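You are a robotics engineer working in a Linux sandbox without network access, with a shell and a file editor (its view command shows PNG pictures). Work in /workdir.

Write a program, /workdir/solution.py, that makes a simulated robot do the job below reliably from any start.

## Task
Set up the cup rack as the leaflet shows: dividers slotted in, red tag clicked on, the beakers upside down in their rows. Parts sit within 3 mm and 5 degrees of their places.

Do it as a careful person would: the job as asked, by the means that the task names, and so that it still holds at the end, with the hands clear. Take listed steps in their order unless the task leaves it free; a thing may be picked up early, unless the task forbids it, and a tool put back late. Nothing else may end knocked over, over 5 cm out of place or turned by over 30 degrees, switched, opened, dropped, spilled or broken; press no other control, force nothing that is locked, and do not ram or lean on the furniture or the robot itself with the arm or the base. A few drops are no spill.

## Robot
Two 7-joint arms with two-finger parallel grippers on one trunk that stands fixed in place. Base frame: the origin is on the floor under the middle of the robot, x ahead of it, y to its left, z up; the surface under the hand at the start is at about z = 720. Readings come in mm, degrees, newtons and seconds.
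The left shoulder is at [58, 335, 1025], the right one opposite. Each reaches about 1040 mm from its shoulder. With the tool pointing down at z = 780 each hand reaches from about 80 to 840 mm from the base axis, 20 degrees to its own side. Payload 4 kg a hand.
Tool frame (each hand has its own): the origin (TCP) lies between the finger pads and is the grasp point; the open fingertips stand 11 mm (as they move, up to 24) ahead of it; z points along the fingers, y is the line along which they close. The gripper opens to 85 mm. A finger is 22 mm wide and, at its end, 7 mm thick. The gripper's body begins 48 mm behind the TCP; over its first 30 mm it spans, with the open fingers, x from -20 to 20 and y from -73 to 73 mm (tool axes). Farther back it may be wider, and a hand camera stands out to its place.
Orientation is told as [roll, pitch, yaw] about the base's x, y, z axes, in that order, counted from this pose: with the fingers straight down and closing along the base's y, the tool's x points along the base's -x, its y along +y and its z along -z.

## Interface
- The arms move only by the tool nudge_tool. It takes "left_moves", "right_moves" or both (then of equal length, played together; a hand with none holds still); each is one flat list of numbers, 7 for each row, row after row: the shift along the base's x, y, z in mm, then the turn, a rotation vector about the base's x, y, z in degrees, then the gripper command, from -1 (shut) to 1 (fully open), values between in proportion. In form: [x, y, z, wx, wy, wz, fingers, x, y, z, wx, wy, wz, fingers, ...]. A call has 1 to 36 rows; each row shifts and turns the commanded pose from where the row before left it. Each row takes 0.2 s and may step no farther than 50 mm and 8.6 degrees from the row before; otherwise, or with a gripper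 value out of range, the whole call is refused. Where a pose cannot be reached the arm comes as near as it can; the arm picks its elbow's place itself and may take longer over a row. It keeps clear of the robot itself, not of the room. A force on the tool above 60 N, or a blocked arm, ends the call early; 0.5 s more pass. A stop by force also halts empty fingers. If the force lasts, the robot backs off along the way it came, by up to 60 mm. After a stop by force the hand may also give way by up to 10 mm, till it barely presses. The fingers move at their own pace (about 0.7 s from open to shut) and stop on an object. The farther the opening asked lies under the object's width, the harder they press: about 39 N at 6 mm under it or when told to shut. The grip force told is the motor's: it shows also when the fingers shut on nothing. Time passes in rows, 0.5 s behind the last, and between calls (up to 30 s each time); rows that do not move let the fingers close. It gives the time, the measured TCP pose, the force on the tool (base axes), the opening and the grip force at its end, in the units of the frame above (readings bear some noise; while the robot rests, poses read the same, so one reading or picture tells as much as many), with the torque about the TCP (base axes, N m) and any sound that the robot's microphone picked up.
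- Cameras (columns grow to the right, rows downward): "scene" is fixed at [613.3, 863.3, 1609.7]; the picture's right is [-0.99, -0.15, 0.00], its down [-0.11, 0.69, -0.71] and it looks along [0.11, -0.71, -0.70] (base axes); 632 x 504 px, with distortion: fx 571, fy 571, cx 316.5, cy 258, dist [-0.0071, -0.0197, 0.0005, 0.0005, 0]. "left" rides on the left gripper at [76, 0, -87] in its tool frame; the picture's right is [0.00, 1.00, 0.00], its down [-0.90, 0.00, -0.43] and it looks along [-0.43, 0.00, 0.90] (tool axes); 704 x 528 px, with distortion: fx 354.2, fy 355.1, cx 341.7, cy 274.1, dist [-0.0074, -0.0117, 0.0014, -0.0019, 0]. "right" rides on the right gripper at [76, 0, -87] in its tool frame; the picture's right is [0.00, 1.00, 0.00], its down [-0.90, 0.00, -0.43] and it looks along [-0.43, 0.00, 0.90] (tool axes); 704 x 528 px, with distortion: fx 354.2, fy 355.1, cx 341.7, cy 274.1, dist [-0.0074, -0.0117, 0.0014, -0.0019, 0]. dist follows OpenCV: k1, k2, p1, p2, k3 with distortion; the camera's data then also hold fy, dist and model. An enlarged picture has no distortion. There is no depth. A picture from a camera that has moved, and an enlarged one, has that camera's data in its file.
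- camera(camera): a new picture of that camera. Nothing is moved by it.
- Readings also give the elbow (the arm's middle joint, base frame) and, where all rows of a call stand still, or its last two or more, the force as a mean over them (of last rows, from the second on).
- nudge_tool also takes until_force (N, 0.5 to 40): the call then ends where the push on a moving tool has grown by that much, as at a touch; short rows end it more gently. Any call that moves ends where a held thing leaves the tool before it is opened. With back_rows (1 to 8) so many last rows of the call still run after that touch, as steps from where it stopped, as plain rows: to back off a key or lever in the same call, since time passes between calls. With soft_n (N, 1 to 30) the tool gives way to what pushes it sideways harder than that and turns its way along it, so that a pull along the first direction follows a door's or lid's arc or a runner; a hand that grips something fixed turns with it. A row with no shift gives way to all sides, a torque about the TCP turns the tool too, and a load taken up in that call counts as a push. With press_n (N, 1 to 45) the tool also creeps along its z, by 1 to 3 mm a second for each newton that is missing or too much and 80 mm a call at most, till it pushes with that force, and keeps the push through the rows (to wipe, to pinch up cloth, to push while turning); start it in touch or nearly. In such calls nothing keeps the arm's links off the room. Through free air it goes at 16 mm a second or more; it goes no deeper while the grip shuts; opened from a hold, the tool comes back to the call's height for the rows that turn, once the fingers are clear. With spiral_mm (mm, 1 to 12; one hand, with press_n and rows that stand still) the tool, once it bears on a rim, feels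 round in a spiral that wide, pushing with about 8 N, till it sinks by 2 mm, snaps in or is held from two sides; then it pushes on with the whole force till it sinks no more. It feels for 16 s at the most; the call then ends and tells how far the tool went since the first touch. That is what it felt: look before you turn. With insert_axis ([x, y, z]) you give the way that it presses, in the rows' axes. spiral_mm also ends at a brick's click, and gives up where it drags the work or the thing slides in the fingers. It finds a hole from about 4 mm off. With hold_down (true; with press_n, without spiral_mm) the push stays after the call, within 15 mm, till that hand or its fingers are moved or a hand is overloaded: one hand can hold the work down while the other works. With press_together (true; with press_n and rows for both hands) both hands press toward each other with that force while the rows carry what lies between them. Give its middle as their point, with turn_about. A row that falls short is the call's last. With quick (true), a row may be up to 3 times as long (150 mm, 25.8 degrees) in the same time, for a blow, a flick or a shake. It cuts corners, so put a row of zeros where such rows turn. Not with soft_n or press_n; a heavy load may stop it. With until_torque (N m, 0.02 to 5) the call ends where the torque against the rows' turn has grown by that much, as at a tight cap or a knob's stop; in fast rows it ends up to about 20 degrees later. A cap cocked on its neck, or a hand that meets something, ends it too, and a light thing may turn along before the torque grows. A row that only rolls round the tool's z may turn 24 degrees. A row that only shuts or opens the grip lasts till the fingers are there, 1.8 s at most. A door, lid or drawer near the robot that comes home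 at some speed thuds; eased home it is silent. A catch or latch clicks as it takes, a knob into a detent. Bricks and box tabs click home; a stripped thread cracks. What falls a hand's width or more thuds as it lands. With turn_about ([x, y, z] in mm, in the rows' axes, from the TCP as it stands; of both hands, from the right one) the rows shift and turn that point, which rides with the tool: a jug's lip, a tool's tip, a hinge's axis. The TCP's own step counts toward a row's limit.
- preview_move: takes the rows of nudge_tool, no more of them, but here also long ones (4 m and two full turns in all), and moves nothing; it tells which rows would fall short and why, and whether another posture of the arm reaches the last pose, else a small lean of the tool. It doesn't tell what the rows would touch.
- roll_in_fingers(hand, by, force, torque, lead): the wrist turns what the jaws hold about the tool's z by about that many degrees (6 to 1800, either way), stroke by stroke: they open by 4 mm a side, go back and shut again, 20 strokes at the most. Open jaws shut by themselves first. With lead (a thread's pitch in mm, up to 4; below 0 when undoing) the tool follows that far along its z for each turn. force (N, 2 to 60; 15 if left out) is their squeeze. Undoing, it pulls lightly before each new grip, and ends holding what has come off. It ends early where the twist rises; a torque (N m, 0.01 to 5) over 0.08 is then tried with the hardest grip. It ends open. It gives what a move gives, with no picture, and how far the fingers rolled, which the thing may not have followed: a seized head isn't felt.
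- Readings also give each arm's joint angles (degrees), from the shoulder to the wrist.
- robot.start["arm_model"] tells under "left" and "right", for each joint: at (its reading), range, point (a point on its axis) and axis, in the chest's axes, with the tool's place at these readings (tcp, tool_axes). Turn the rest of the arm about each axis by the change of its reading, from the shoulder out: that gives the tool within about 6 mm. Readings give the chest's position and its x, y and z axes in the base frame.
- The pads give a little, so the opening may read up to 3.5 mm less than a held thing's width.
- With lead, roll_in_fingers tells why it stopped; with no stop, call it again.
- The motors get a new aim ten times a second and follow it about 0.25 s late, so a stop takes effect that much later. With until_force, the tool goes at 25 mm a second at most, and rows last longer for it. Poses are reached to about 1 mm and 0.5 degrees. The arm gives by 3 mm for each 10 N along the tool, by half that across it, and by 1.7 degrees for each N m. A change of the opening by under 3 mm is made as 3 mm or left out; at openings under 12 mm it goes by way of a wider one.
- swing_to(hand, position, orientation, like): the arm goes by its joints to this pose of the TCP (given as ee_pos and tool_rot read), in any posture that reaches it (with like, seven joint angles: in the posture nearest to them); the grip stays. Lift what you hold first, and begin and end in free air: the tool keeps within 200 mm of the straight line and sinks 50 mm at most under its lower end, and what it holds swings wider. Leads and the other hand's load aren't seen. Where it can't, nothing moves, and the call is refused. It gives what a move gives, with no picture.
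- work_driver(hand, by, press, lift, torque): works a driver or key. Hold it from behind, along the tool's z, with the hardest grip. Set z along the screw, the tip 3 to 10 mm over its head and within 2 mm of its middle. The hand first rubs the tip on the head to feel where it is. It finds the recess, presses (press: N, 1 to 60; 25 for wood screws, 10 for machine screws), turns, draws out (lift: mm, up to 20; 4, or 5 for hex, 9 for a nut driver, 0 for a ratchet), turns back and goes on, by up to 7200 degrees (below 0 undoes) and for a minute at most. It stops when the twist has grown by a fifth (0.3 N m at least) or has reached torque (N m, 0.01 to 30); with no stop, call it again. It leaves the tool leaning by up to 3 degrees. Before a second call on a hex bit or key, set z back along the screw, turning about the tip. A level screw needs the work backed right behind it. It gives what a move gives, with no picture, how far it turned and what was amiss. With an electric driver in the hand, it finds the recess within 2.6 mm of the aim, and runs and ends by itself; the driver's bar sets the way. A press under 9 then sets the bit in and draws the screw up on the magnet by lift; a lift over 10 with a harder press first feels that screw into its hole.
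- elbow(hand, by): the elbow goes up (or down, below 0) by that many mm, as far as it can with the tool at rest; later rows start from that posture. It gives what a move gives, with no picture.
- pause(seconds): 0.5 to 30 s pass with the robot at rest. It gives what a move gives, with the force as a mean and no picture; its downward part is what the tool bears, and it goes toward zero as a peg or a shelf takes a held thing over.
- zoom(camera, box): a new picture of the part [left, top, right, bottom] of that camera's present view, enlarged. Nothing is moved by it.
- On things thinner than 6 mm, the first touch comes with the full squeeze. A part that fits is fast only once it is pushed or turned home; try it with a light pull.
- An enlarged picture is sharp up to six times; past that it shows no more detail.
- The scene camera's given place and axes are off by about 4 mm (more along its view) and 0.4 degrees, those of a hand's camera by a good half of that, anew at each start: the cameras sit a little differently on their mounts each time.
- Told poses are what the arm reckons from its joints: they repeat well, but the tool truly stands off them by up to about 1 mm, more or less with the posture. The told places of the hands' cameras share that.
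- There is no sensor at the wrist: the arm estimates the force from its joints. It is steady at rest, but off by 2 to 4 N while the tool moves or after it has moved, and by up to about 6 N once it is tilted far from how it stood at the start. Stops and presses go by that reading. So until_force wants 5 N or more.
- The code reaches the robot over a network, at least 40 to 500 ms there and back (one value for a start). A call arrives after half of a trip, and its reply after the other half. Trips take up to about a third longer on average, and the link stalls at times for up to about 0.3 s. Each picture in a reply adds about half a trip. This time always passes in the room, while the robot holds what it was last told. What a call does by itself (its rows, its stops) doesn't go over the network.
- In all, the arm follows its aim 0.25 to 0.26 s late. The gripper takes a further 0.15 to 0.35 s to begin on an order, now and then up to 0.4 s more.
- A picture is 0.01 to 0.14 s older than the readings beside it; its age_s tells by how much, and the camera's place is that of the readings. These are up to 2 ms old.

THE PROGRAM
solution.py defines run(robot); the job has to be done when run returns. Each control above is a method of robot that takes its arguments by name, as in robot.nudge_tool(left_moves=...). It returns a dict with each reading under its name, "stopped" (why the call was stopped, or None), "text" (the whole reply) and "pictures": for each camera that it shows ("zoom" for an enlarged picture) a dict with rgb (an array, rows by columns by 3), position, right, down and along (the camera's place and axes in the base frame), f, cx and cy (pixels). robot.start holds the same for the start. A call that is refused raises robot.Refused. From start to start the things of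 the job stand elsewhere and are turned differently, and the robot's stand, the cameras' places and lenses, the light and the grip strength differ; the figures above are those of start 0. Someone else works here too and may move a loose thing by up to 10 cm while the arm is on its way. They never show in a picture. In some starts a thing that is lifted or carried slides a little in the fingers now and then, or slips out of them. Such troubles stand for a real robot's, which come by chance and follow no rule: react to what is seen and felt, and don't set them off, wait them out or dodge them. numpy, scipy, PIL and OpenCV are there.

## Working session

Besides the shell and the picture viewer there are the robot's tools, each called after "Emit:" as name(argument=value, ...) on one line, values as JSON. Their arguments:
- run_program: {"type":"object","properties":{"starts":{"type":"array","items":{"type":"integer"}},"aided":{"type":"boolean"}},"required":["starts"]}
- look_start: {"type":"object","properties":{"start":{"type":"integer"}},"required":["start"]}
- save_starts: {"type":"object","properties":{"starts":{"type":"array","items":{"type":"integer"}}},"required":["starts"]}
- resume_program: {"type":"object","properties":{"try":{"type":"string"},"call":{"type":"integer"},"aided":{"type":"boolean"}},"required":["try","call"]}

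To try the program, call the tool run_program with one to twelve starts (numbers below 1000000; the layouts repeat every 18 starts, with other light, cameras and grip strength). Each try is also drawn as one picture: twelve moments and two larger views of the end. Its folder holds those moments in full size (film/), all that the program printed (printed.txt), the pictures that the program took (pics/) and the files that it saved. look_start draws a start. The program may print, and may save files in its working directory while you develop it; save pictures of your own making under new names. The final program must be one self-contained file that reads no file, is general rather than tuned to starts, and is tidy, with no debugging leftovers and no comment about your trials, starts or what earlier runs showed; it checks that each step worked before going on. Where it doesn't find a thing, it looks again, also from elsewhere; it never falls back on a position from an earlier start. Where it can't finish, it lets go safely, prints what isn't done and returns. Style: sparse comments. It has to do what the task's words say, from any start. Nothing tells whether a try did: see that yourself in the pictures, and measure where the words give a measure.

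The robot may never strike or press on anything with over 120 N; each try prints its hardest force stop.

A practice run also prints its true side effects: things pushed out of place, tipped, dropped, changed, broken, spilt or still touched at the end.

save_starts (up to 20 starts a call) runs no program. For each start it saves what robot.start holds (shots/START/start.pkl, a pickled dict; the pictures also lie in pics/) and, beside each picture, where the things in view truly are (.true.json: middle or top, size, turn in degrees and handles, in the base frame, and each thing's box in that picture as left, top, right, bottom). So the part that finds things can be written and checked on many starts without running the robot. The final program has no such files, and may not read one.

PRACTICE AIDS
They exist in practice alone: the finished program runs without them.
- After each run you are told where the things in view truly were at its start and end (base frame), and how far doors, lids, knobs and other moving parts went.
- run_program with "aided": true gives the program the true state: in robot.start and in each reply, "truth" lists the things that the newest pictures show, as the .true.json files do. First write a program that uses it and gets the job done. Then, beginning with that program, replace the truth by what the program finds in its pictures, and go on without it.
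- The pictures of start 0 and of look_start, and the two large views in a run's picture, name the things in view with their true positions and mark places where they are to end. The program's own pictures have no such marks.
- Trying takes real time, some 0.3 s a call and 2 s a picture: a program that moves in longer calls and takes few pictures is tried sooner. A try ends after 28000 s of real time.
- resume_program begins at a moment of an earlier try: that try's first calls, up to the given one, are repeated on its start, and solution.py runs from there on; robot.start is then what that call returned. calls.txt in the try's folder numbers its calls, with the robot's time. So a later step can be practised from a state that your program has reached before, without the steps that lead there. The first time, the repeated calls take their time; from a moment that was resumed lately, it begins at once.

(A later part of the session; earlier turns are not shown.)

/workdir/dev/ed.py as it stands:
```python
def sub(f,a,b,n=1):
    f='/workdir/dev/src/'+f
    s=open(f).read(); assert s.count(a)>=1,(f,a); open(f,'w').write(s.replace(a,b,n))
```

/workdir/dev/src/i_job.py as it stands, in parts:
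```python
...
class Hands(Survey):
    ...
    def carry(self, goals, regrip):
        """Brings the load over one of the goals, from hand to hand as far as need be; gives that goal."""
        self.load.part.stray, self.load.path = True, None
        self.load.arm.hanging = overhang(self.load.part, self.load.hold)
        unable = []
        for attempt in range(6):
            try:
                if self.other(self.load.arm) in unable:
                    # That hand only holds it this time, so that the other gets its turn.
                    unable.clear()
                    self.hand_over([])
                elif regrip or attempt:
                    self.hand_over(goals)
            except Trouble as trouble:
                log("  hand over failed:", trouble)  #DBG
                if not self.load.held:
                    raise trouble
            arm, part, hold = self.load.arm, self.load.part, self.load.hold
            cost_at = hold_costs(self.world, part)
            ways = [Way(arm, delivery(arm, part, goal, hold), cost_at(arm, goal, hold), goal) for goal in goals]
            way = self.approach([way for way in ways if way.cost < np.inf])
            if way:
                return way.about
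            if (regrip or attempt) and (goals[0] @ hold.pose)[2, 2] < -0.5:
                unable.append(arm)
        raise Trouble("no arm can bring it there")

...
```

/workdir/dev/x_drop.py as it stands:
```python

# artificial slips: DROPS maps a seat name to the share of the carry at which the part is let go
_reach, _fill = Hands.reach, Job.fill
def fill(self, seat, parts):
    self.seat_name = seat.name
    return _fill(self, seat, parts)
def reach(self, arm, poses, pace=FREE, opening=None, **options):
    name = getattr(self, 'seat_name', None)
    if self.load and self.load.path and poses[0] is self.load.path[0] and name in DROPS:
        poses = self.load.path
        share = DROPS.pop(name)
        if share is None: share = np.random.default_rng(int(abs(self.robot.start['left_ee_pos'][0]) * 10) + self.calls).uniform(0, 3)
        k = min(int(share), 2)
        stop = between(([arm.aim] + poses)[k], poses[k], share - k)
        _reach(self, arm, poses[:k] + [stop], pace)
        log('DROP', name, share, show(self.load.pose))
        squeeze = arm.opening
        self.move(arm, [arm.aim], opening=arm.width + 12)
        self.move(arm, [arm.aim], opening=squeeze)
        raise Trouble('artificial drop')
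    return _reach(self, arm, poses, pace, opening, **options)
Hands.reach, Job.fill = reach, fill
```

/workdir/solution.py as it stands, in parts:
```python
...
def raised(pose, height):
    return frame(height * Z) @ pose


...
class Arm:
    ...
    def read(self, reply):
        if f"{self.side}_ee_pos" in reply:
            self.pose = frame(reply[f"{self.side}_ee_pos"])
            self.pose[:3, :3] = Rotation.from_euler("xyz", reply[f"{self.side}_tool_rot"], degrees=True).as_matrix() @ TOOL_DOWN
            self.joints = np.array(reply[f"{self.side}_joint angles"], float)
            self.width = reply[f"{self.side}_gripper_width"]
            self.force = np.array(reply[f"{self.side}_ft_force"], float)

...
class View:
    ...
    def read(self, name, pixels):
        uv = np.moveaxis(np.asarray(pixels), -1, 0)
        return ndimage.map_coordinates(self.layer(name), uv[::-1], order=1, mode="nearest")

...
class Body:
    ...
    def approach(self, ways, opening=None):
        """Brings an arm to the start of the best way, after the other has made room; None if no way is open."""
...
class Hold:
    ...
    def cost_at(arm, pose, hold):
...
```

```bash
cd /workdir && cat > /tmp/e.py <<'EOF'
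exec(open('dev/ed.py').read())
sub('i_job.py','''cost_at(arm, goal, hold), goal) for goal in goals]
            way = self.approach([way for way in ways if way.cost < np.inf])''','''cost_at(arm, raised(goal, 2), hold), goal) for goal in goals]
            way = self.approach([way for way in ways if way.cost < np.inf])''')
EOF
python3 /tmp/e.py; python3 dev/build.py --final && cp solution.py dev/solution_final_046.py; python3 dev/build.py dev/x_drop.py 'DROPS={"brown beaker 2":None,"green beaker 3":None,"white beaker 2":None}'
```

```text
2365 lines
2520 lines
```

Emit:
run_program(starts=[411,421,405,406,407], aided=true)

```text
start 411: the program ran to its end; ended at 982 s after 483 calls; force stops 0; side effects: none; picture: runs/046_start411/film.png
truly, at the start (base frame, mm): 
truly, at the end (base frame, mm): cup rack middle [567.0, -448.0, 747.0], turned -135.0 degrees; long divider middle [548.0, -430.0, 749.0], turned 45.0 degrees; long divider middle [597.0, -479.0, 749.0], turned 45.0 degrees; short divider middle [621.0, -405.0, 749.0], turned 135.0 degrees; short divider middle [573.0, -455.0, 749.0], turned 135.0 degrees; short divider middle [524.0, -503.0, 749.0], turned 135.0 degrees; espresso beaker middle [501.0, -430.0, 765.0], turned -6.0 degrees; espresso beaker middle [549.0, -381.0, 765.0], turned 87.0 degrees; espresso beaker middle [597.0, -332.0, 765.0], turned -22.0 degrees; espresso beaker middle [453.0, -479.0, 765.0], turned -6.0 degrees; espresso beaker middle [550.0, -478.0, 765.0], turned -21.0 degrees; espresso beaker middle [598.0, -429.0, 765.0], turned -7.0 degrees; espresso beaker middle [499.0, -526.0, 765.0], turned 4.0 degrees; espresso beaker middle [646.0, -380.0, 765.0], turned -21.0 degrees; espresso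 beaker middle [599.0, -527.0, 765.0], turned -21.0 degrees; espresso beaker middle [696.0, -429.0, 765.0], turned -36.0 degrees
brown beaker 2: artificial drop
green beaker 3: artificial drop
white beaker 2: artificial drop
the rack is set up

start 421: the program ran to its end; ended at 1031 s after 499 calls; force stops 0; side effects: none; picture: runs/046_start421/film.png
truly, at the start (base frame, mm): 
truly, at the end (base frame, mm): cup rack middle [579.0, -439.0, 747.0], turned -135.0 degrees; long divider middle [561.0, -420.0, 749.0], turned 45.0 degrees; long divider middle [610.0, -469.0, 749.0], turned 45.0 degrees; short divider middle [634.0, -396.0, 749.0], turned 135.0 degrees; short divider middle [585.0, -445.0, 749.0], turned 135.0 degrees; short divider middle [536.0, -494.0, 749.0], turned 135.0 degrees; espresso beaker middle [463.0, -469.0, 765.0], turned 2.0 degrees; espresso beaker middle [512.0, -420.0, 765.0], turned -13.0 degrees; espresso beaker middle [611.0, -323.0, 765.0], turned -14.0 degrees; espresso beaker middle [561.0, -371.0, 765.0], turned -54.0 degrees; espresso beaker middle [560.0, -469.0, 765.0], turned -62.0 degrees; espresso beaker middle [610.0, -421.0, 765.0], turned -13.0 degrees; espresso beaker middle [512.0, -517.0, 765.0], turned 17.0 degrees; espresso beaker middle [659.0, -373.0, 765.0], turned -14.0 degrees; espresso beaker middle [561.0, -567.0, 765.0], turned 17.0 degrees; espresso beaker middle [609.0, -519.0, 765.0], turned -13.0 degrees
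brown beaker 2: artificial drop
green beaker 3: artificial drop
white beaker 2: artificial drop
the rack is set up

start 405: the program ran to its end; ended at 1085 s after 552 calls; force stops 0; side effects: none; picture: runs/046_start405/film.png
truly, at the start (base frame, mm): cup rack middle [682.0, -116.0, 747.0], turned -90.0 degrees; long divider middle [723.0, 253.0, 747.0], turned -178.0 degrees; long divider middle [725.0, 215.0, 747.0], turned -178.0 degrees; short divider middle [762.0, 176.0, 747.0], turned -178.0 degrees; short divider middle [764.0, 136.0, 747.0], turned -178.0 degrees; short divider middle [765.0, 96.0, 747.0], turned -178.0 degrees; espresso beaker middle [617.0, -406.0, 763.0], turned 0.0 degrees; espresso beaker middle [617.0, -332.0, 763.0], turned 0.0 degrees; espresso beaker middle [763.0, -480.0, 763.0], turned 0.0 degrees; espresso beaker middle [617.0, -480.0, 763.0], turned 0.0 degrees; espresso beaker middle [836.0, -406.0, 763.0], turned 0.0 degrees; espresso beaker middle [836.0, -332.0, 763.0], turned 0.0 degrees; espresso beaker middle [763.0, -406.0, 763.0], turned 0.0 degrees; espresso beaker middle [763.0, -332.0, 763.0], turned 0.0 degrees; espresso beaker middle [690.0, -406.0, 763.0], turned 0.0 degrees; espresso beaker middle [690.0, -332.0, 763.0], turned 0.0 degrees
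truly, at the end (base frame, mm): cup rack middle [677.0, -106.0, 747.0], turned -91.0 degrees; long divider middle [651.0, -105.0, 749.0], turned 89.0 degrees; long divider middle [720.0, -105.0, 749.0], turned 89.0 degrees; short divider middle [686.0, -36.0, 749.0], turned 179.0 degrees; short divider middle [685.0, -106.0, 749.0], turned 179.0 degrees; short divider middle [684.0, -175.0, 749.0], turned 179.0 degrees; espresso beaker middle [617.0, -70.0, 765.0], turned 44.0 degrees; espresso beaker middle [618.0, -2.0, 765.0], turned 30.0 degrees; espresso beaker middle [615.0, -208.0, 765.0], turned -15.0 degrees; espresso beaker middle [615.0, -138.0, 765.0], turned 45.0 degrees; espresso beaker middle [684.0, -207.0, 765.0], turned 44.0 degrees; espresso beaker middle [685.0, -140.0, 765.0], turned 4.0 degrees; espresso beaker middle [686.0, -3.0, 765.0], turned 45.0 degrees; espresso beaker middle [685.0, -71.0, 765.0], turned 30.0 degrees; espresso beaker middle [756.0, -3.0, 765.0], turned 30.0 degrees; espresso beaker middle [755.0, -141.0, 765.0], turned 29.0 degrees
red tag: the left hand did not arrive (stopped in row 6 (left hand): the force on the tool changed by as much as was asked; the commanded pose now lies on the row's line, as far along as the tool got)
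brown beaker 2: artificial drop
green beaker 3: artificial drop
green beaker 3: it does not go in
white beaker 2: artificial drop
the rack is set up

start 406: the program ran to its end; ended at 1119 s after 505 calls; force stops 0; side effects: none; picture: runs/046_start406/film.png
truly, at the start (base frame, mm): cup rack middle [717.0, -116.0, 747.0], turned -90.0 degrees; long divider middle [731.0, 269.0, 747.0], turned 179.0 degrees; long divider middle [731.0, 231.0, 747.0], turned 179.0 degrees; short divider middle [766.0, 190.0, 747.0], turned 179.0 degrees; short divider middle [766.0, 150.0, 747.0], turned 179.0 degrees; short divider middle [765.0, 110.0, 747.0], turned 179.0 degrees; espresso beaker middle [617.0, -406.0, 763.0], turned 0.0 degrees; espresso beaker middle [617.0, -332.0, 763.0], turned 0.0 degrees; espresso beaker middle [763.0, -480.0, 763.0], turned 0.0 degrees; espresso beaker middle [617.0, -480.0, 763.0], turned 0.0 degrees; espresso beaker middle [836.0, -406.0, 763.0], turned 0.0 degrees; espresso beaker middle [836.0, -332.0, 763.0], turned 0.0 degrees; espresso beaker middle [763.0, -406.0, 763.0], turned 0.0 degrees; espresso beaker middle [763.0, -332.0, 763.0], turned 0.0 degrees; espresso beaker middle [690.0, -406.0, 763.0], turned 0.0 degrees; espresso beaker middle [690.0, -332.0, 763.0], turned 0.0 degrees
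truly, at the end (base frame, mm): cup rack middle [718.0, -116.0, 747.0], turned -90.0 degrees; long divider middle [692.0, -116.0, 749.0], turned 90.0 degrees; long divider middle [761.0, -116.0, 749.0], turned -90.0 degrees; short divider middle [727.0, -47.0, 749.0], turned -180.0 degrees; short divider middle [726.0, -116.0, 749.0], turned 180.0 degrees; short divider middle [727.0, -185.0, 749.0], turned -180.0 degrees; espresso beaker middle [658.0, -150.0, 765.0], turned 29.0 degrees; espresso beaker middle [658.0, -81.0, 765.0], turned -43.0 degrees; espresso beaker middle [658.0, -13.0, 765.0], turned 30.0 degrees; espresso beaker middle [658.0, -220.0, 765.0], turned 0.0 degrees; espresso beaker middle [726.0, -219.0, 765.0], turned 60.0 degrees; espresso beaker middle [726.0, -150.0, 765.0], turned -39.0 degrees; espresso beaker middle [726.0, -81.0, 765.0], turned 30.0 degrees; espresso beaker middle [725.0, -12.0, 765.0], turned 31.0 degrees; espresso beaker middle [796.0, -150.0, 765.0], turned 30.0 degrees; espresso beaker middle [796.0, -81.0, 765.0], turned 31.0 degrees
front long divider: the left hand did not arrive (out of reach)
brown beaker 2: artificial drop
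green beaker 3: artificial drop
white beaker 2: artificial drop
the rack is set up

start 407: the program ran to its end; ended at 1131 s after 528 calls; force stops 0; side effects: none; picture: runs/046_start407/film.png
truly, at the start (base frame, mm): cup rack middle [717.0, -116.0, 747.0], turned -90.0 degrees; long divider middle [727.0, 256.0, 747.0], turned 180.0 degrees; long divider middle [727.0, 218.0, 747.0], turned 180.0 degrees; short divider middle [763.0, 178.0, 747.0], turned 180.0 degrees; short divider middle [763.0, 138.0, 747.0], turned 180.0 degrees; short divider middle [763.0, 98.0, 747.0], turned 180.0 degrees; espresso beaker middle [617.0, -406.0, 763.0], turned 0.0 degrees; espresso beaker middle [617.0, -332.0, 763.0], turned 0.0 degrees; espresso beaker middle [763.0, -480.0, 763.0], turned 0.0 degrees; espresso beaker middle [617.0, -480.0, 763.0], turned 0.0 degrees; espresso beaker middle [836.0, -406.0, 763.0], turned 0.0 degrees; espresso beaker middle [836.0, -332.0, 763.0], turned 0.0 degrees; espresso beaker middle [763.0, -406.0, 763.0], turned 0.0 degrees; espresso beaker middle [763.0, -332.0, 763.0], turned 0.0 degrees; espresso beaker middle [690.0, -406.0, 763.0], turned 0.0 degrees; espresso beaker middle [690.0, -332.0, 763.0], turned 0.0 degrees
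truly, at the end (base frame, mm): cup rack middle [718.0, -117.0, 747.0], turned -90.0 degrees; long divider middle [691.0, -117.0, 749.0], turned 90.0 degrees; long divider middle [761.0, -117.0, 749.0], turned -90.0 degrees; short divider middle [726.0, -47.0, 749.0], turned -180.0 degrees; short divider middle [726.0, -117.0, 749.0], turned -180.0 degrees; short divider middle [726.0, -185.0, 749.0], turned -180.0 degrees; espresso beaker middle [658.0, -152.0, 765.0], turned 31.0 degrees; espresso beaker middle [658.0, -13.0, 765.0], turned 30.0 degrees; espresso beaker middle [658.0, -81.0, 765.0], turned -164.0 degrees; espresso beaker middle [658.0, -220.0, 765.0], turned 0.0 degrees; espresso beaker middle [726.0, -150.0, 765.0], turned 103.0 degrees; espresso beaker middle [726.0, -221.0, 765.0], turned 0.0 degrees; espresso beaker middle [726.0, -81.0, 765.0], turned 30.0 degrees; espresso beaker middle [726.0, -12.0, 765.0], turned 30.0 degrees; espresso beaker middle [796.0, -83.0, 765.0], turned -158.0 degrees; espresso beaker middle [794.0, -12.0, 765.0], turned 75.0 degrees
red tag: the fingers did not close on it
brown beaker 2: artificial drop
green beaker 3: artificial drop
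white beaker 2: artificial drop
the rack is set up
```

```bash
cd /workdir; python3 dev/rep.py 046_ 2>&1 | grep -v "^    [a-zS].*rt[0-9]" | cut -c1-220; grep -n -B22 -A6 "TROUBLE red tag" runs/046_start405/log.txt | cut -c1-250
```

```text
== 046_start405   #552 1084.5 
      held [0.14, 0.74, 0.93] ypr [0.12, -9.14, 0.18] share 0.98 views 2
    TROUBLE red tag: the left hand did not arrive (stopped in row 6 (left hand): the force on the tool changed by as much as was asked; the commanded pose now lies on the row's line, as far along as the t
    TROUBLE brown beaker 2: artificial drop
    TROUBLE green beaker 3: artificial drop
    TROUBLE green beaker 3: it does not go in
    TROUBLE white beaker 2: artificial drop
    TRUE 1.1 68.5 1.2 68.5 1.1 0.5 0.1 1.9 1.2 0.6 1.6 0.5
== 046_start406   #505 1118.7 
    TROUBLE front long divider: the left hand did not arrive (out of reach)
      #193 449.9 move right 1 rows to [ 684.4 -333.   889.5] off [0.7 2.2 1.4] 0.10 w 58.8 F [ 0.4  0.4 -1.1]    heard: thud
    TROUBLE brown beaker 2: artificial drop
    TROUBLE green beaker 3: artificial drop
    TROUBLE white beaker 2: artificial drop
    TRUE 68.5 0.7 0.7 69.5 1.7 0.8 0.8 0.7 0.6 0.6 0.6 0.7
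== 046_start407   #528 1130.6 
    TROUBLE red tag: the fingers did not close on it
      held [-0.4, -2.32, 0.67] ypr [0.04, -0.23, -8.97] share 0.81 views 2
      held [-0.52, 2.42, -0.7] ypr [0.39, 0.11, 12.27] share 1.00 views 2
    TROUBLE brown beaker 2: artificial drop
    TROUBLE green beaker 3: artificial drop
      held [0.18, -3.65, -1.78] ypr [0.0, -0.0, 0.0] share 1.00 views 1
    TROUBLE white beaker 2: artificial drop
      held [-1.36, -4.0, -1.56] ypr [0.0, -0.0, 0.0] share 1.00 views 1
    TRUE 1.1 1.6 67.9 69.3 1.2 1.1 1.1 1.0 1.4 1.7 1.1 0.7
== 046_start411   #483 982.2 m
      held [-0.01, 1.3, 0.37] ypr [0.32, -0.29, 7.13] share 1.00 views 2
    TROUBLE brown beaker 2: artificial drop
    TROUBLE green beaker 3: artificial drop
    TROUBLE white beaker 2: artificial drop
    TRUE 1.8 67.1 2.2 70.3 1.3 1.4 2.0 1.5 0.5 0.7 1.6 2.4
== 046_start421   #499 1031.2 
    TROUBLE brown beaker 2: artificial drop
    TROUBLE green beaker 3: artificial drop
    TROUBLE white beaker 2: artificial drop
    TRUE 68.5 68.6 0.8 1.4 0.7 0.4 0.6 0.7 0.3 0.6 0.4 0.9
182-  #133 289.7 move left 1 rows to [629.2  91.4 754.9] off [-0.4 -0.7  0.4] 0.14 w 30.0 F [ 0.5 -0.3  0.1] q [ 26.  66.  24.  54. -34.  76. -39.]   
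183-  gripped at 289.7
184-  #134 290.9 move left 3 rows to [629.2  91.4 769.9] off [ 0.1 -1.3  0.3] 0.13 w 30.0 F [-0.4  0.  -1.7] q [ 26.  65.  25.  53. -35.  77. -39.] {'until_force': 25}  
185-  #135 292.2 move left 4 rows to [629.2  91.4 847.3] off [-0.2 -0.5 -0.6] 0.29 w 30.0 F [ 0.4  0.3 -2.1] q [ 26.  60.  26.  50. -33.  85. -42.]   
186-  #136 298.4 move left 28 rows to [525.5 -29.6 847.3] off [-0.1 -2.1  0.9] 0.41 w 30.0 F [ 0.5  0.1 -0.7] q [49. 51.  7. 67.  9. 66. 73.]   
187-  #137 302.1 move left 4 rows to [525.6 -28.8 775. ] off [-0.1 -1.3 -0.3] 0.26 w 30.0 F [ 1.6 -1.5 -0.1] q [48. 56.  7. 70. 10. 58. 70.] {'until_force': 10}  
188-  #138 303.9 move left 6 rows to [525.6 -28.8 748. ] off [ 0.5 -2.1  1.2] 0.28 w 30.0 F [ 0.4 -0.9  0.9] q [48. 58.  7. 70. 10. 56. 70.] {'until_force': 7}  
189-  #139 305.5 move left 1 rows to [525.6 -28.8 748. ] off [ 0.1 -1.7  0.2] 0.20 w 35.9 F [ 0.3 -1.2 -0.2] q [48. 58.  7. 70. 10. 55. 70.]   
190-  #140 306.7 move left 3 rows to [525.7 -28.8 778. ] off [-0.2 -1.7  0.8] 0.26 w 35.9 F [ 0.6 -0.7 -0.4] q [48. 56.  6. 70. 10. 58. 70.]   
191-  #141 307.9 move left 2 rows to [525.7 -28.8 847.3] off [ 0.5 -1.5  0.9] 0.21 w 35.9 F [ 0.1 -1.4  0.1] q [48. 51.  7. 67. 10. 67. 73.]   
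192-  #142 311.7 move left 12 rows to [541.6  61.7 871.8] off [-0.2 -2.3  0.1] 0.32 w 85.3 F [-0.4 -0.2 -0.8] q [ 33.  30.   9. 108. -29.  19.  35.]   
193-  study tag [534.12, -15.21, 728.24] ypr [-121.11, -8.2, 90.37] votes [1.18] [17.7] eye [565.8  40.2 984.3]
194-  #144 316.9 move right 9 rows to [ 614.3 -226.7  872.2] off [ 0.  -0.5  0.1] 0.15 w 85.3 F [-0.9  0.8 -0.7] q [-22.  44. -27.  89. -18.  44.  54.]   
195-  study tag [534.53, -15.91, 726.54] ypr [59.33, -0.92, -93.44] votes [1.15] [17.2] eye [ 660.2 -230.3  976.7]
196-     [534.13, -15.33, 725.03] ypr [59.44, -0.13, -90.54] ['1.00 4.0', '1.00 -2.7', '1.00 -2.7', '1.00 -2.8']
197-found tag [534.13, -15.33, 726.0] ypr [-120.56, 0.0, 90.0]  mouth -30.562363172899502
198-effort 7.404452515351689
199-  #146 323.3 move right 9 rows to [ 485.2 -488.8  980. ] off [ 0.5 -0.7  1. ] 0.43 w 85.3 F [ 0.3 -0.2  0.5] q [-18.  16.   4. 101.  -2.  53.   3.]   
200-  #147 325.2 move left 6 rows to [521.3  -7.8 846.6] off [-0.5 -2.1  0.3] 0.52 w 39.3 F [-1.7 -0.3 -0.1] q [ 29.  37. -14. 121. -32. -24.  29.]   
201-take tag left cost 7.4 [534.13, -15.33, 726.0] ypr [-120.56, 0.0, 90.0] -> [533.84, -15.94, 726.31] ypr [-120.36, 0.0, 90.0] share 1.00 hold [-0.0, 20.7, 14.88] ypr [90.0, 48.0, 180.0] 30
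202-  #149 326.4 move left 2 rows to [521.   -8.4 777. ] off [-0.5 -2.7 -0. ] 0.37 w 39.3 F [-1.3 -1.4 -0.7] q [ 27.  48. -17. 122. -26. -35.  24.]   
203-  #150 328.3 move left 6 rows to [521.   -8.4 747. ] off [ 0.  -2.4  8.7] 0.80 w 39.3 F [-0.5 -0.1  1.1] q [ 27.  52. -18. 122. -24. -39.  23.] {'until_force': 8} stopped in row 6 (left hand): the force on the tool changed by as much as was asked
204:TROUBLE red tag: the left hand did not arrive (stopped in row 6 (left hand): the force on the tool changed by as much as was asked; the commanded pose now lies on the row's line, as far along as the tool got)
205-CHECKPOINT 150
206-  #151 329.4 move left 1 rows to [521.  -10.8 755.7] off [-0.1 -0.2  0.1] 0.55 w 49.1 F [-0.2 -0.1 -1.3] q [ 27.  52. -17. 121. -24. -38.  23.]   
207-  #152 330.8 move left 4 rows to [521.  -10.5 847. ] off [-0.7  0.4  0.9] 0.52 w 49.1 F [-0.4  0.5 -1.1] q [ 30.  36. -13. 121. -32. -23.  28.]   
208-  #153 333.6 move right 9 rows to [ 635.4 -123.1 1035.7] off [ 0.5 -0.7  0.5] 0.24 w 85.3 F [-0.4  0.5  0.3] q [ 14.  32. -10.  66.   6.  67.  -3.]   
209-  rack [687.01, -103.98, 719.56] ypr [-90.57, -0.04, 0.2] share 0.89
210-  #155 338.4 move left 6 rows to [505.4  36.9 871.8] off [-0.5  0.1  0.1] 0.65 w 85.3 F [ 0.5 -0.2 -1.9] q [ 42.  29.  14. 112. -33.  18.  38.]   
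```

```bash
cd /workdir && grep -n -B16 -A3 "TROUBLE front long" runs/046_start406/log.txt | cut -c1-230; grep -n -B42 -A3 "TROUBLE green beaker 3: it does" runs/046_start405/log.txt | cut -c1-200
```

```text
38-  #28 69.1 move right 1 rows to [ 759.9 -160.2  769.7] off [ 1.  -1.4  0.5] 0.14 w 19.9 F [ 0.  -0.1 -0.3] q [-12.  83. -54.  34.  19.  71.  85.]   
39-  #29 70.6 move right 3 rows to [ 760.1 -160.3  799.7] off [ 0.9 -1.7  0.6] 0.23 w 19.9 F [ 1.3  1.1 -0.8] q [-12.  80. -54.  34.  19.  73.  84.]   
40-  #30 71.9 move right 2 rows to [ 760.1 -160.3  847.7] off [ 0.7 -1.4  0.7] 0.23 w 19.9 F [ 1.9 -0.4  0.1] q [-12.  77. -54.  32.  18.  78.  82.]   
41-  rack [727.57, -115.33, 719.7] ypr [-90.09, -0.04, -0.05] share 0.79
42-  rack [724.71, -116.4, 718.22] ypr [-89.79, -0.24, -0.13] share 0.89
43-seated back long divider [0.12, 0.33, 0.17] ypr [0.1, 0.01, 0.6] share 0.71
44-CHECKPOINT 32
45-  #33 85.3 move left 35 rows to [711.5 271.1 846.2] off [0.7 0.7 0.1] 0.20 w 19.7 F [ 1.4  1.4 -0.5] q [ 26.  44.  27. 109.  34. -18. -49.]   
46-take long left cost 6.9 [728.84, 270.96, 746.69] ypr [-0.57, -0.0, 0.0] -> [729.24, 268.75, 746.69] ypr [-0.39, -0.0, 0.0] share 1.00 hold [-17.32, 0.0, 21.1] ypr [0.0, -45.0, 180.0] 3
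47-  #35 87.5 move left 2 rows to [711.9 268.9 797.8] off [0.3 1.  0.8] 0.25 w 19.7 F [-0.2  2.2 -0.5] q [ 29.  52.  32. 109.  31. -26. -51.]   
48-  #36 90.3 move left 6 rows to [711.9 268.9 767.8] off [ 0.7  1.  -0.6] 0.42 w 19.7 F [-0.4  1.5 -0.7] q [ 30.  57.  33. 109.  27. -29. -50.] {'until_force': 8}  
49-  #37 92.0 move left 1 rows to [711.9 268.9 767.8] off [ 0.7  0.7 -0.6] 0.28 w 3.1 F [-0.2  1.7 -1.4] q [ 30.  57.  33. 109.  27. -29. -50.]   
50-  gripped at 92.0
51-  #38 93.6 move left 3 rows to [711.9 268.9 782.8] off [-0.1  1.3 -0.7] 0.42 w 2.9 F [-0.9  2.2 -1.9] q [ 29.  54.  33. 109.  28. -27. -50.] {'until_force': 25}  
52-  #39 95.2 move left 3 rows to [711.9 268.9 839.1] off [ 0.4  1.8 -0.6] 0.13 w 2.9 F [-1.6 -0.3  0.5] q [ 27.  45.  29. 109.  34. -19. -50.]   
53-  #40 99.8 move left 18 rows to [693.1 -97.9 839.1] off [18.8 25.3 -4.1] 5.80 w 11.5 F [16.9 12.5 -6.4] q [ 22.  64.  12.  54. 118. -60. -80.]   
54:TROUBLE front long divider: the left hand did not arrive (out of reach)
55-CHECKPOINT 40
56-  #41 104.3 move left 18 rows to [711.9 268.9 839.1] off [ 0.3  0.5 -0.5] 0.37 w 2.9 F [0.5 0.4 0.1] q [ 26.  45.  27. 109.  32. -19. -48.]   
57-  #42 107.3 move left 3 rows to [712.6 269.6 792.2] off [ 0.5  0.6 -0.5] 0.31 w 2.9 F [0.5 1.7 0.1] q [ 28.  52.  30. 109.  26. -24. -46.] {'until_force': 10}  
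456-  gripped at 689.1
457-  #352 691.8 move right 11 rows to [ 747.2 -417.5  818.8] off [ 0.5 -0.7 -1.1] 0.16 w 53.1 F [-0.1  1.1 -3.3] q [-12.  54.   1.  66. -15.  46. 134.] {'until_force': 25}  
458-  #353 693.2 move right 4 rows to [ 747.2 -417.5  903.8] off [-0.4 -0.8 -1.3] 0.12 w 53.1 F [-0.7  1.3 -2.1] q [-11.  48.   1.  61. -13.  56. 130.]   
459-  #354 694.0 move right 1 rows to [ 746.8 -416.6  903.8] off [ 1.1 -0.6 -1.3] 0.22 w 53.1 F [ 0.2  0.7 -0.1] q [-11.  49.   1.  61. -13.  56. 130.]   
460-  #355 695.0 move left 1 rows to [514.1 333.5 980. ] off [ 0.5 -0.2 -0.5] 0.32 w 85.3 F [-0.3 -0.7 -1.6] q [ 15.  17.  20. 101.  -8.  53.   8.]   
461-hand over [627.72, -78.03, 897.3] ypr [11.65, 43.52, -34.38] [-7.06, 4.07, 32.29] ypr [-30.0, -22.0, 180.0]
462-  #356 702.0 move right 14 rows to [621.  -97.3 901.5] off [ 0.2 -1.  -0.6] 0.41 w 53.1 F [-0.6  1.4 -1.3] q [ -4.  45. -10.  86. -50.  52.  93.]   
463-  #357 704.4 move left 8 rows to [ 644.8   37.6 1011. ] off [ 0.1 -0.8  0.2] 0.09 w 85.3 F [-1.8  0.7 -2.8] q [  8.  47.   3.  58. -49.  80.   0.]   
464-  in the air [0.86, 0.42, -0.43] ypr [-6.3, -3.08, -0.25] 0.9078498293515358
465-  #360 708.5 move left 4 rows to [634.9 -15.4 953.4] off [-0.4 -0.   0.3] 0.15 w 70.3 F [-1.2  0.4 -1.6] q [ 11.  48.  -0.  68. -52.  66.  12.] {'until_force': 8}  
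466-  #361 711.6 move left 12 rows to [633.4 -56.3 915. ] off [ 0.4 -0.2  0.2] 0.30 w 70.3 F [-1.5 -0.6 -2.1] q [ 14.  52.  -2.  68. -53.  60.  13.] {'until_force': 8}  
467-  #362 713.0 move left 1 rows to [633.4 -56.3 915. ] off [ 0.6 -0.1  0.4] 0.38 w 47.2 F [-1.7 -0.5 -1.5] q [ 14.  52.  -2.  68. -53.  60.  13.]   
468-  #363 714.4 move right 1 rows to [621.  -97.3 901.5] off [ 0.2 -1.1 -1.8] 0.41 w 73.3 F [ 0.1  0.3 -1. ] q [ -4.  45. -10.  86. -50.  52.  93.]   
469-  #364 716.1 move right 6 rows to [ 615.1 -139.6  943.6] off [ 0.3 -1.3 -1.6] 0.41 w 73.3 F [ 0.2  1.5 -0.5] q [ -8.  41.  -9.  86. -47.  59.  91.]   
470-  #365 717.1 move right 2 rows to [ 610.2 -174.9  978.6] off [ 0.2 -1.1 -1. ] 0.41 w 73.3 F [-0.4  2.1 -1.5] q [-12.  38.  -8.  84. -45.  65.  90.]   
471-  #366 720.3 move right 12 rows to [ 485.2 -488.8  980. ] off [ 0.1 -1.7 -1.1] 0.34 w 73.3 F [-0.3  1.5  0.9] q [  1.  18.  28. 101. -11.  54.  12.]   
472-  #367 723.6 move left 13 rows to [ 681.2 -133.6  890.6] off [ 0.  -0.2  0.6] 0.19 w 47.2 F [-0.1 -1.3 -2.5] q [ 40.  58.  16.  47. -21.  56.  20.]   
473-  side view (array([ 718.9, -275.2,  969.2]), np.float64(8.4)) now False 5.4
474-  #368 729.1 move right 17 rows to [ 718.9 -275.2  969.2] off [-0.7 -2.3 -0.2] 0.17 w 85.3 F [ 0.5  0.9 -0.8] q [-14.  54.  -8.  46. -29.  83.  97.]   
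475-  rack [684.8, -105.02, 719.61] ypr [-90.46, 0.14, 0.22] share 0.96
476-  rack [686.27, -105.29, 720.09] ypr [-90.48, -0.09, 0.31] share 0.86
477-  lean ['26:0.48', '17:0.59', '10:0.73', '11:0.74', '1:0.64', '4:0.57', '15:0.46', '18:0.47', '20:0.44']
478-  #371 737.1 move left 5 rows to [ 680.4 -135.7  888.7] off [ 0.4  0.1 -1.3] 0.14 w 47.2 F [-2.  -0.3 -2.4] q [ 41.  51.  12.  66. -23.  32.  26.]   
479-  side view (array([ 717. , -276.1,  967.4]), np.float64(7.4)) now True 7.3
480-  rack [684.89, -105.52, 719.46] ypr [-90.41, 0.13, 0.19] share 0.96
481-  rack [686.23, -105.5, 720.33] ypr [-90.5, -0.15, 0.31] share 0.82
482-  lean ['22:0.49', '17:0.53', '13:0.58', '1:0.71', '1:0.72', '8:0.71', '8:0.70', '15:0.54', '22:0.47']
483-  held [0.33, -0.81, -0.45] ypr [0.0, -0.0, -0.0] share 0.99 views 1
484-  #374 744.3 move left 3 rows to [ 680.5 -135.3  846.5] off [-0.3  0.3 -0.7] 0.12 w 47.2 F [-1.  -1.3 -2.1] q [ 40.  54.  10.  68. -24.  27.  28.]   
485-  #375 746.0 move left 10 rows to [ 680.5 -135.3  800.5] off [ 1.  -0.1 32.6] 0.48 w 47.2 F [-0.7 -1.5 -0.3] q [ 40.  55.   9.  69. -24.  25.  28.] {'until_force': 8} stopped in row 6 (left hand):
486-  #376 747.9 move left 6 rows to [ 681.5 -135.4  888.7] off [-0.9  0.8 -0.1] 0.57 w 47.2 F [-2.3 -0.8 -2. ] q [ 40.  51.  11.  66. -22.  32.  26.]   
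487-  side view (array([ 684.7, -276.7,  967.9]), np.float64(7.3)) now True 7.3
488-  #377 750.2 move right 1 rows to [ 684.7 -276.7  967.9] off [-0.1 -1.8 -1.1] 0.14 w 85.3 F [ 0.6 -0.1 -0.4] q [-16.  53. -11.  50. -29.  85. 104.]   
489-  rack [684.58, -105.5, 719.5] ypr [-90.41, 0.12, 0.18] share 0.95
490-  rack [686.38, -105.35, 719.86] ypr [-90.45, -0.05, 0.18] share 0.86
491-  lean ['21:0.49', '15:0.57', '9:0.65', '2:0.70', '8:0.74', '8:0.75', '8:0.76', '13:0.60', '21:0.45']
492-  #380 757.2 move left 5 rows to [ 679.7 -134.5  888.6] off [-1.   0.4  0.9] 0.49 w 47.2 F [-0.8 -0.4 -2.2] q [ 41.  56.  14.  52. -20.  50.  20.]   
493-  side view (array([ 683. , -277.2,  969.3]), np.float64(7.3)) now True 7.2
494-  rack [684.76, -105.34, 719.79] ypr [-90.44, 0.16, 0.18] share 0.94
495-  rack [686.23, -105.49, 720.24] ypr [-90.46, -0.09, 0.1] share 0.89
496-  lean ['22:0.50', '11:0.67', '8:0.76', '8:0.76', '3:0.66', '3:0.68', '9:0.52', '17:0.45', '21:0.42']
497-  #383 765.3 move left 5 rows to [ 680.5 -135.   889.6] off [-0.8 -0.2  1.3] 0.57 w 47.2 F [-1.8 -0.3 -0.9] q [ 40.  51.  10.  65. -22.  34.  26.]   
498:TROUBLE green beaker 3: it does not go in
499-CHECKPOINT 383
500-  #384 769.9 move left 16 rows to [697.6 235.9 902.5] off [-1.5 -0.5  2. ] 0.61 w 47.2 F [ 0.  -0.3 -1.6] q [ 20.  46.  25.  66. -21.  62.  14.]   
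501-  #385 775.1 move left 22 rows to [697.6 235.9 793.5] off [-0.5 -1.   7.7] 0.61 w 47.2 F [ 0.5 -0.2 -1.5] q [ 19.  53.  21.  72. -24.  49.  16.] {'until_force': 6} stopped in row 22 (left hand): t
```

```bash
cd /workdir && sed -n 176,273p dev/src/b_model.py; grep -n "rack \[" runs/046_start405/log.txt | head -14 | cut -c1-100; grep -n "spiral\|height" runs/046_start405/log.txt | head | cut -c1-260
```

```text
        self.read(start)
        self.aim, self.opening = self.pose, self.width
        self.calibrate(start["pictures"][side])
        self.lens.shift(inverse(self.pose))

    def calibrate(self, picture):
        """Measures where the camera sits, in the first picture that shows the open fingers clearly."""
        error = None if self.calibrated or self.width < 80 else camera_error(View(picture), self.pose, self.width)
        if error is not None:
            self.camera_error, self.calibrated = error, True

    def read(self, reply):
        if f"{self.side}_ee_pos" in reply:
            self.pose = frame(reply[f"{self.side}_ee_pos"])
            self.pose[:3, :3] = Rotation.from_euler("xyz", reply[f"{self.side}_tool_rot"], degrees=True).as_matrix() @ TOOL_DOWN
            self.joints = np.array(reply[f"{self.side}_joint angles"], float)
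            self.width = reply[f"{self.side}_gripper_width"]
            self.force = np.array(reply[f"{self.side}_ft_force"], float)

    def chain(self, joints):
        """Tool poses, joint points and joint axes for rows of joint angles."""
        angle = np.radians(joints - self.zero)[..., None, None]
        turn, shift = np.tile(np.eye(3), (len(joints), 1, 1)), np.zeros((len(joints), 3))
        points, axes = [], []
        for i, (pivot, axis) in enumerate(zip(self.pivots, self.axes)):
            points.append(turn @ pivot + shift)
            axes.append(turn @ axis)
            cross = np.cross(np.eye(3), axis)
            turn = turn @ (np.eye(3) + np.sin(angle[:, i]) * cross + (1 - np.cos(angle[:, i])) * cross @ cross)
            shift = points[-1] - turn @ pivot
        pose = np.tile(np.eye(4), (len(joints), 1, 1))
        pose[:, :3, :3], pose[:, :3, 3] = turn @ self.tool[:3, :3], turn @ self.tool[:3, 3] + shift
        return pose, np.stack(points, 1), np.stack(axes, 1)

    def solve(self, joints, goals, rounds):
        """Least joint motion towards the goals, as the arm itself moves; gives the joints and what is left."""
        for _ in range(rounds):
            pose, points, axes = self.chain(joints)
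            shift, turn = step_between(pose, goals)
            miss = np.c_[shift, 300 * np.radians(turn)]
            jacobian = np.concatenate([np.cross(axes, pose[:, None, :3, 3] - points), 300 * axes], 2)
            normal = jacobian.transpose(0, 2, 1) @ jacobian + 100 * np.eye(6)
            move = np.degrees(jacobian @ np.linalg.solve(normal, miss[..., None]))[..., 0]
            joints = joints + move / np.maximum(1, abs(move).max(1, keepdims=True) / 20)
        return joints, np.linalg.norm(miss, axis=1)

    def trace(self, joints, paths):
        """Joint angles along straight runs between the poses of each path, and whether it stays in reach."""
        track, reached = [joints], np.ones(len(joints), bool)
        for k in range(paths.shape[1] - 1):
            shift, turn = step_between(paths[:, k], paths[:, k + 1])
            count = int(max(np.linalg.norm(shift, axis=1).max() / 35, np.linalg.norm(turn, axis=1).max() / 10)) + 1
            for t in np.arange(1, count + 1) / count:
                goals = paths[:, k].copy()
                goals[:, :3, 3] += t * shift
                goals[:, :3, :3] = Rotation.from_rotvec(t * turn, degrees=True).as_matrix() @ goals[:, :3, :3]
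                joints, miss = self.solve(joints, goals, 3)
                reached &= miss < 3
                track.append(joints)
        return np.stack(track, 1), reached

    def postures(self, goals):
        """Several postures for each goal: (goals, postures, joints) and which of them reach it."""
        seeds = np.array([[0, 40, swivel, 70, roll, bend, 0] for swivel in (-60, -25, 0, 25, 60)
                          for roll, bend in ((0, 45), (90, 45), (-90, 45), (0, -30))], float)
        joints, goals = np.tile(seeds, (len(goals), 1)), np.repeat(goals, len(seeds), 0)
        _, points, _ = self.chain(joints)
        wanted = goals[:, :3, 3] - WRIST * goals[:, :3, 2] - self.shoulder
        joints[:, 0] = (heading(wanted.T) - heading((points[:, 5] - self.shoulder).T)) * self.axes[0, 2]
        joints, miss = self.solve(joints, goals, 25)
        return ((joints + 180) % 360 - 180).reshape(-1, len(seeds), 7), miss.reshape(-1, len(seeds)) < 1

    def slack(self, joints):
        """Degrees to the nearest end of a joint's range."""
        return np.minimum(joints - self.limits[:, 0], self.limits[:, 1] - joints).min(-1)

    def beads(self, joints):
        """Middles of the balls that stand for the arm, for rows of joint angles."""
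        pose, points, _ = self.chain(np.atleast_2d(joints))
        shoulder, elbow, wrist = (points[:, None, i] for i in (1, 3, 5))
        hand = HAND_BEADS[:, :3] @ pose[:, :3, :3].transpose(0, 2, 1) + pose[:, None, :3, 3]
        return np.concatenate([shoulder + (elbow - shoulder) * UPPER_ARM[:, None],
                               elbow + (wrist - elbow) * FOREARM[:, None], hand], 1)

    @property
    def now(self):
        return self.beads(self.joints)

    def solids(self):
        links = [Solid(frame(p), np.full(3, 0.9 * r)) for p, r in zip(self.now[0], BEAD_RADII)]
        return hand_solids(self.pose, self.width) + links[:8] + links[-2:]


def bead_gaps(a, b):
    """Gaps between each ball of one track and the nearest ball of another."""
    d = np.linalg.norm(a[:, :, None] - b.reshape(-1, 3), axis=-1) - np.tile(BEAD_RADII, len(b))
    return d.min(-1) - BEAD_RADII

11:rack [691.95, -114.09, 719.68] ypr [-89.84, -0.02, 0.37]
24:  rack [690.34, -115.84, 719.02] ypr [-89.83, -0.05, 0.28] share 0.93
25:  rack [690.3, -114.37, 720.21] ypr [-89.85, -0.18, 0.07] share 0.65
37:  rack [690.11, -115.8, 719.2] ypr [-89.84, -0.05, 0.27] share 0.95
38:  rack [691.07, -114.33, 720.27] ypr [-90.0, -0.05, 0.04] share 0.66
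53:  rack [690.05, -115.99, 719.29] ypr [-90.02, -0.11, 0.42] share 0.92
54:  rack [691.2, -114.3, 720.07] ypr [-89.94, -0.02, -0.0] share 0.83
66:  rack [690.21, -116.01, 719.28] ypr [-89.93, -0.02, 0.23] share 0.92
67:  rack [691.25, -114.22, 720.08] ypr [-89.88, -0.01, 0.02] share 0.81
81:  rack [689.19, -116.09, 719.41] ypr [-89.83, 0.22, -0.09] share 0.89
82:  rack [691.93, -115.76, 720.2] ypr [-90.04, -0.34, 0.29] share 0.72
95:  rack [685.78, -114.53, 719.44] ypr [-90.24, 0.3, -0.22] share 0.89
96:  rack [688.47, -113.95, 720.05] ypr [-90.37, -0.25, 0.27] share 0.70
111:  rack [685.92, -114.39, 719.51] ypr [-90.28, 0.14, 0.04] share 0.94
31:  height 1.8387882631080856
60:  height 0.3580147794821187
87:  #66 143.4 move left 1 rows to [ 682.7 -185.2  812.8] off [ -2.5   1.1 -16.4] 1.49 w 2.7 F [ 0.1 -0.2  1.2] q [ 56.  74.  39.  35. -21.  57. -41.] {'press_n': 12, 'spiral_mm': 3, 'insert_axis': [0.0, 0.0, -1.0]} stopped in row 1 (left hand): it sank and be
88:  #67 152.3 move left 1 rows to [ 680.2 -184.1  796.4] off [ -2.4   1.2 -24.8] 2.94 w 2.7 F [-0.4  0.   0.7] q [ 54.  76.  37.  31. -22.  60. -41.] {'press_n': 12, 'spiral_mm': 3, 'insert_axis': [0.0, 0.0, -1.0]} stopped in row 1 (left hand): it sank and be
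89:  height 0.8509657171495064
118:  height 2.1856780032920824
144:  #109 228.3 move left 1 rows to [681.1 -44.5 801.8] off [-0.8  8.7 -4.8] 0.43 w 3.1 F [-2.5 -2.1  8. ] q [ 45.  62.  28.  57. -22.  52. -22.] {'press_n': 12, 'spiral_mm': 3, 'insert_axis': [0.0, 0.0, -1.0]}  
145:  height inf
156:  height 2.055636884074147
234:  height 1.1916660817429374
```

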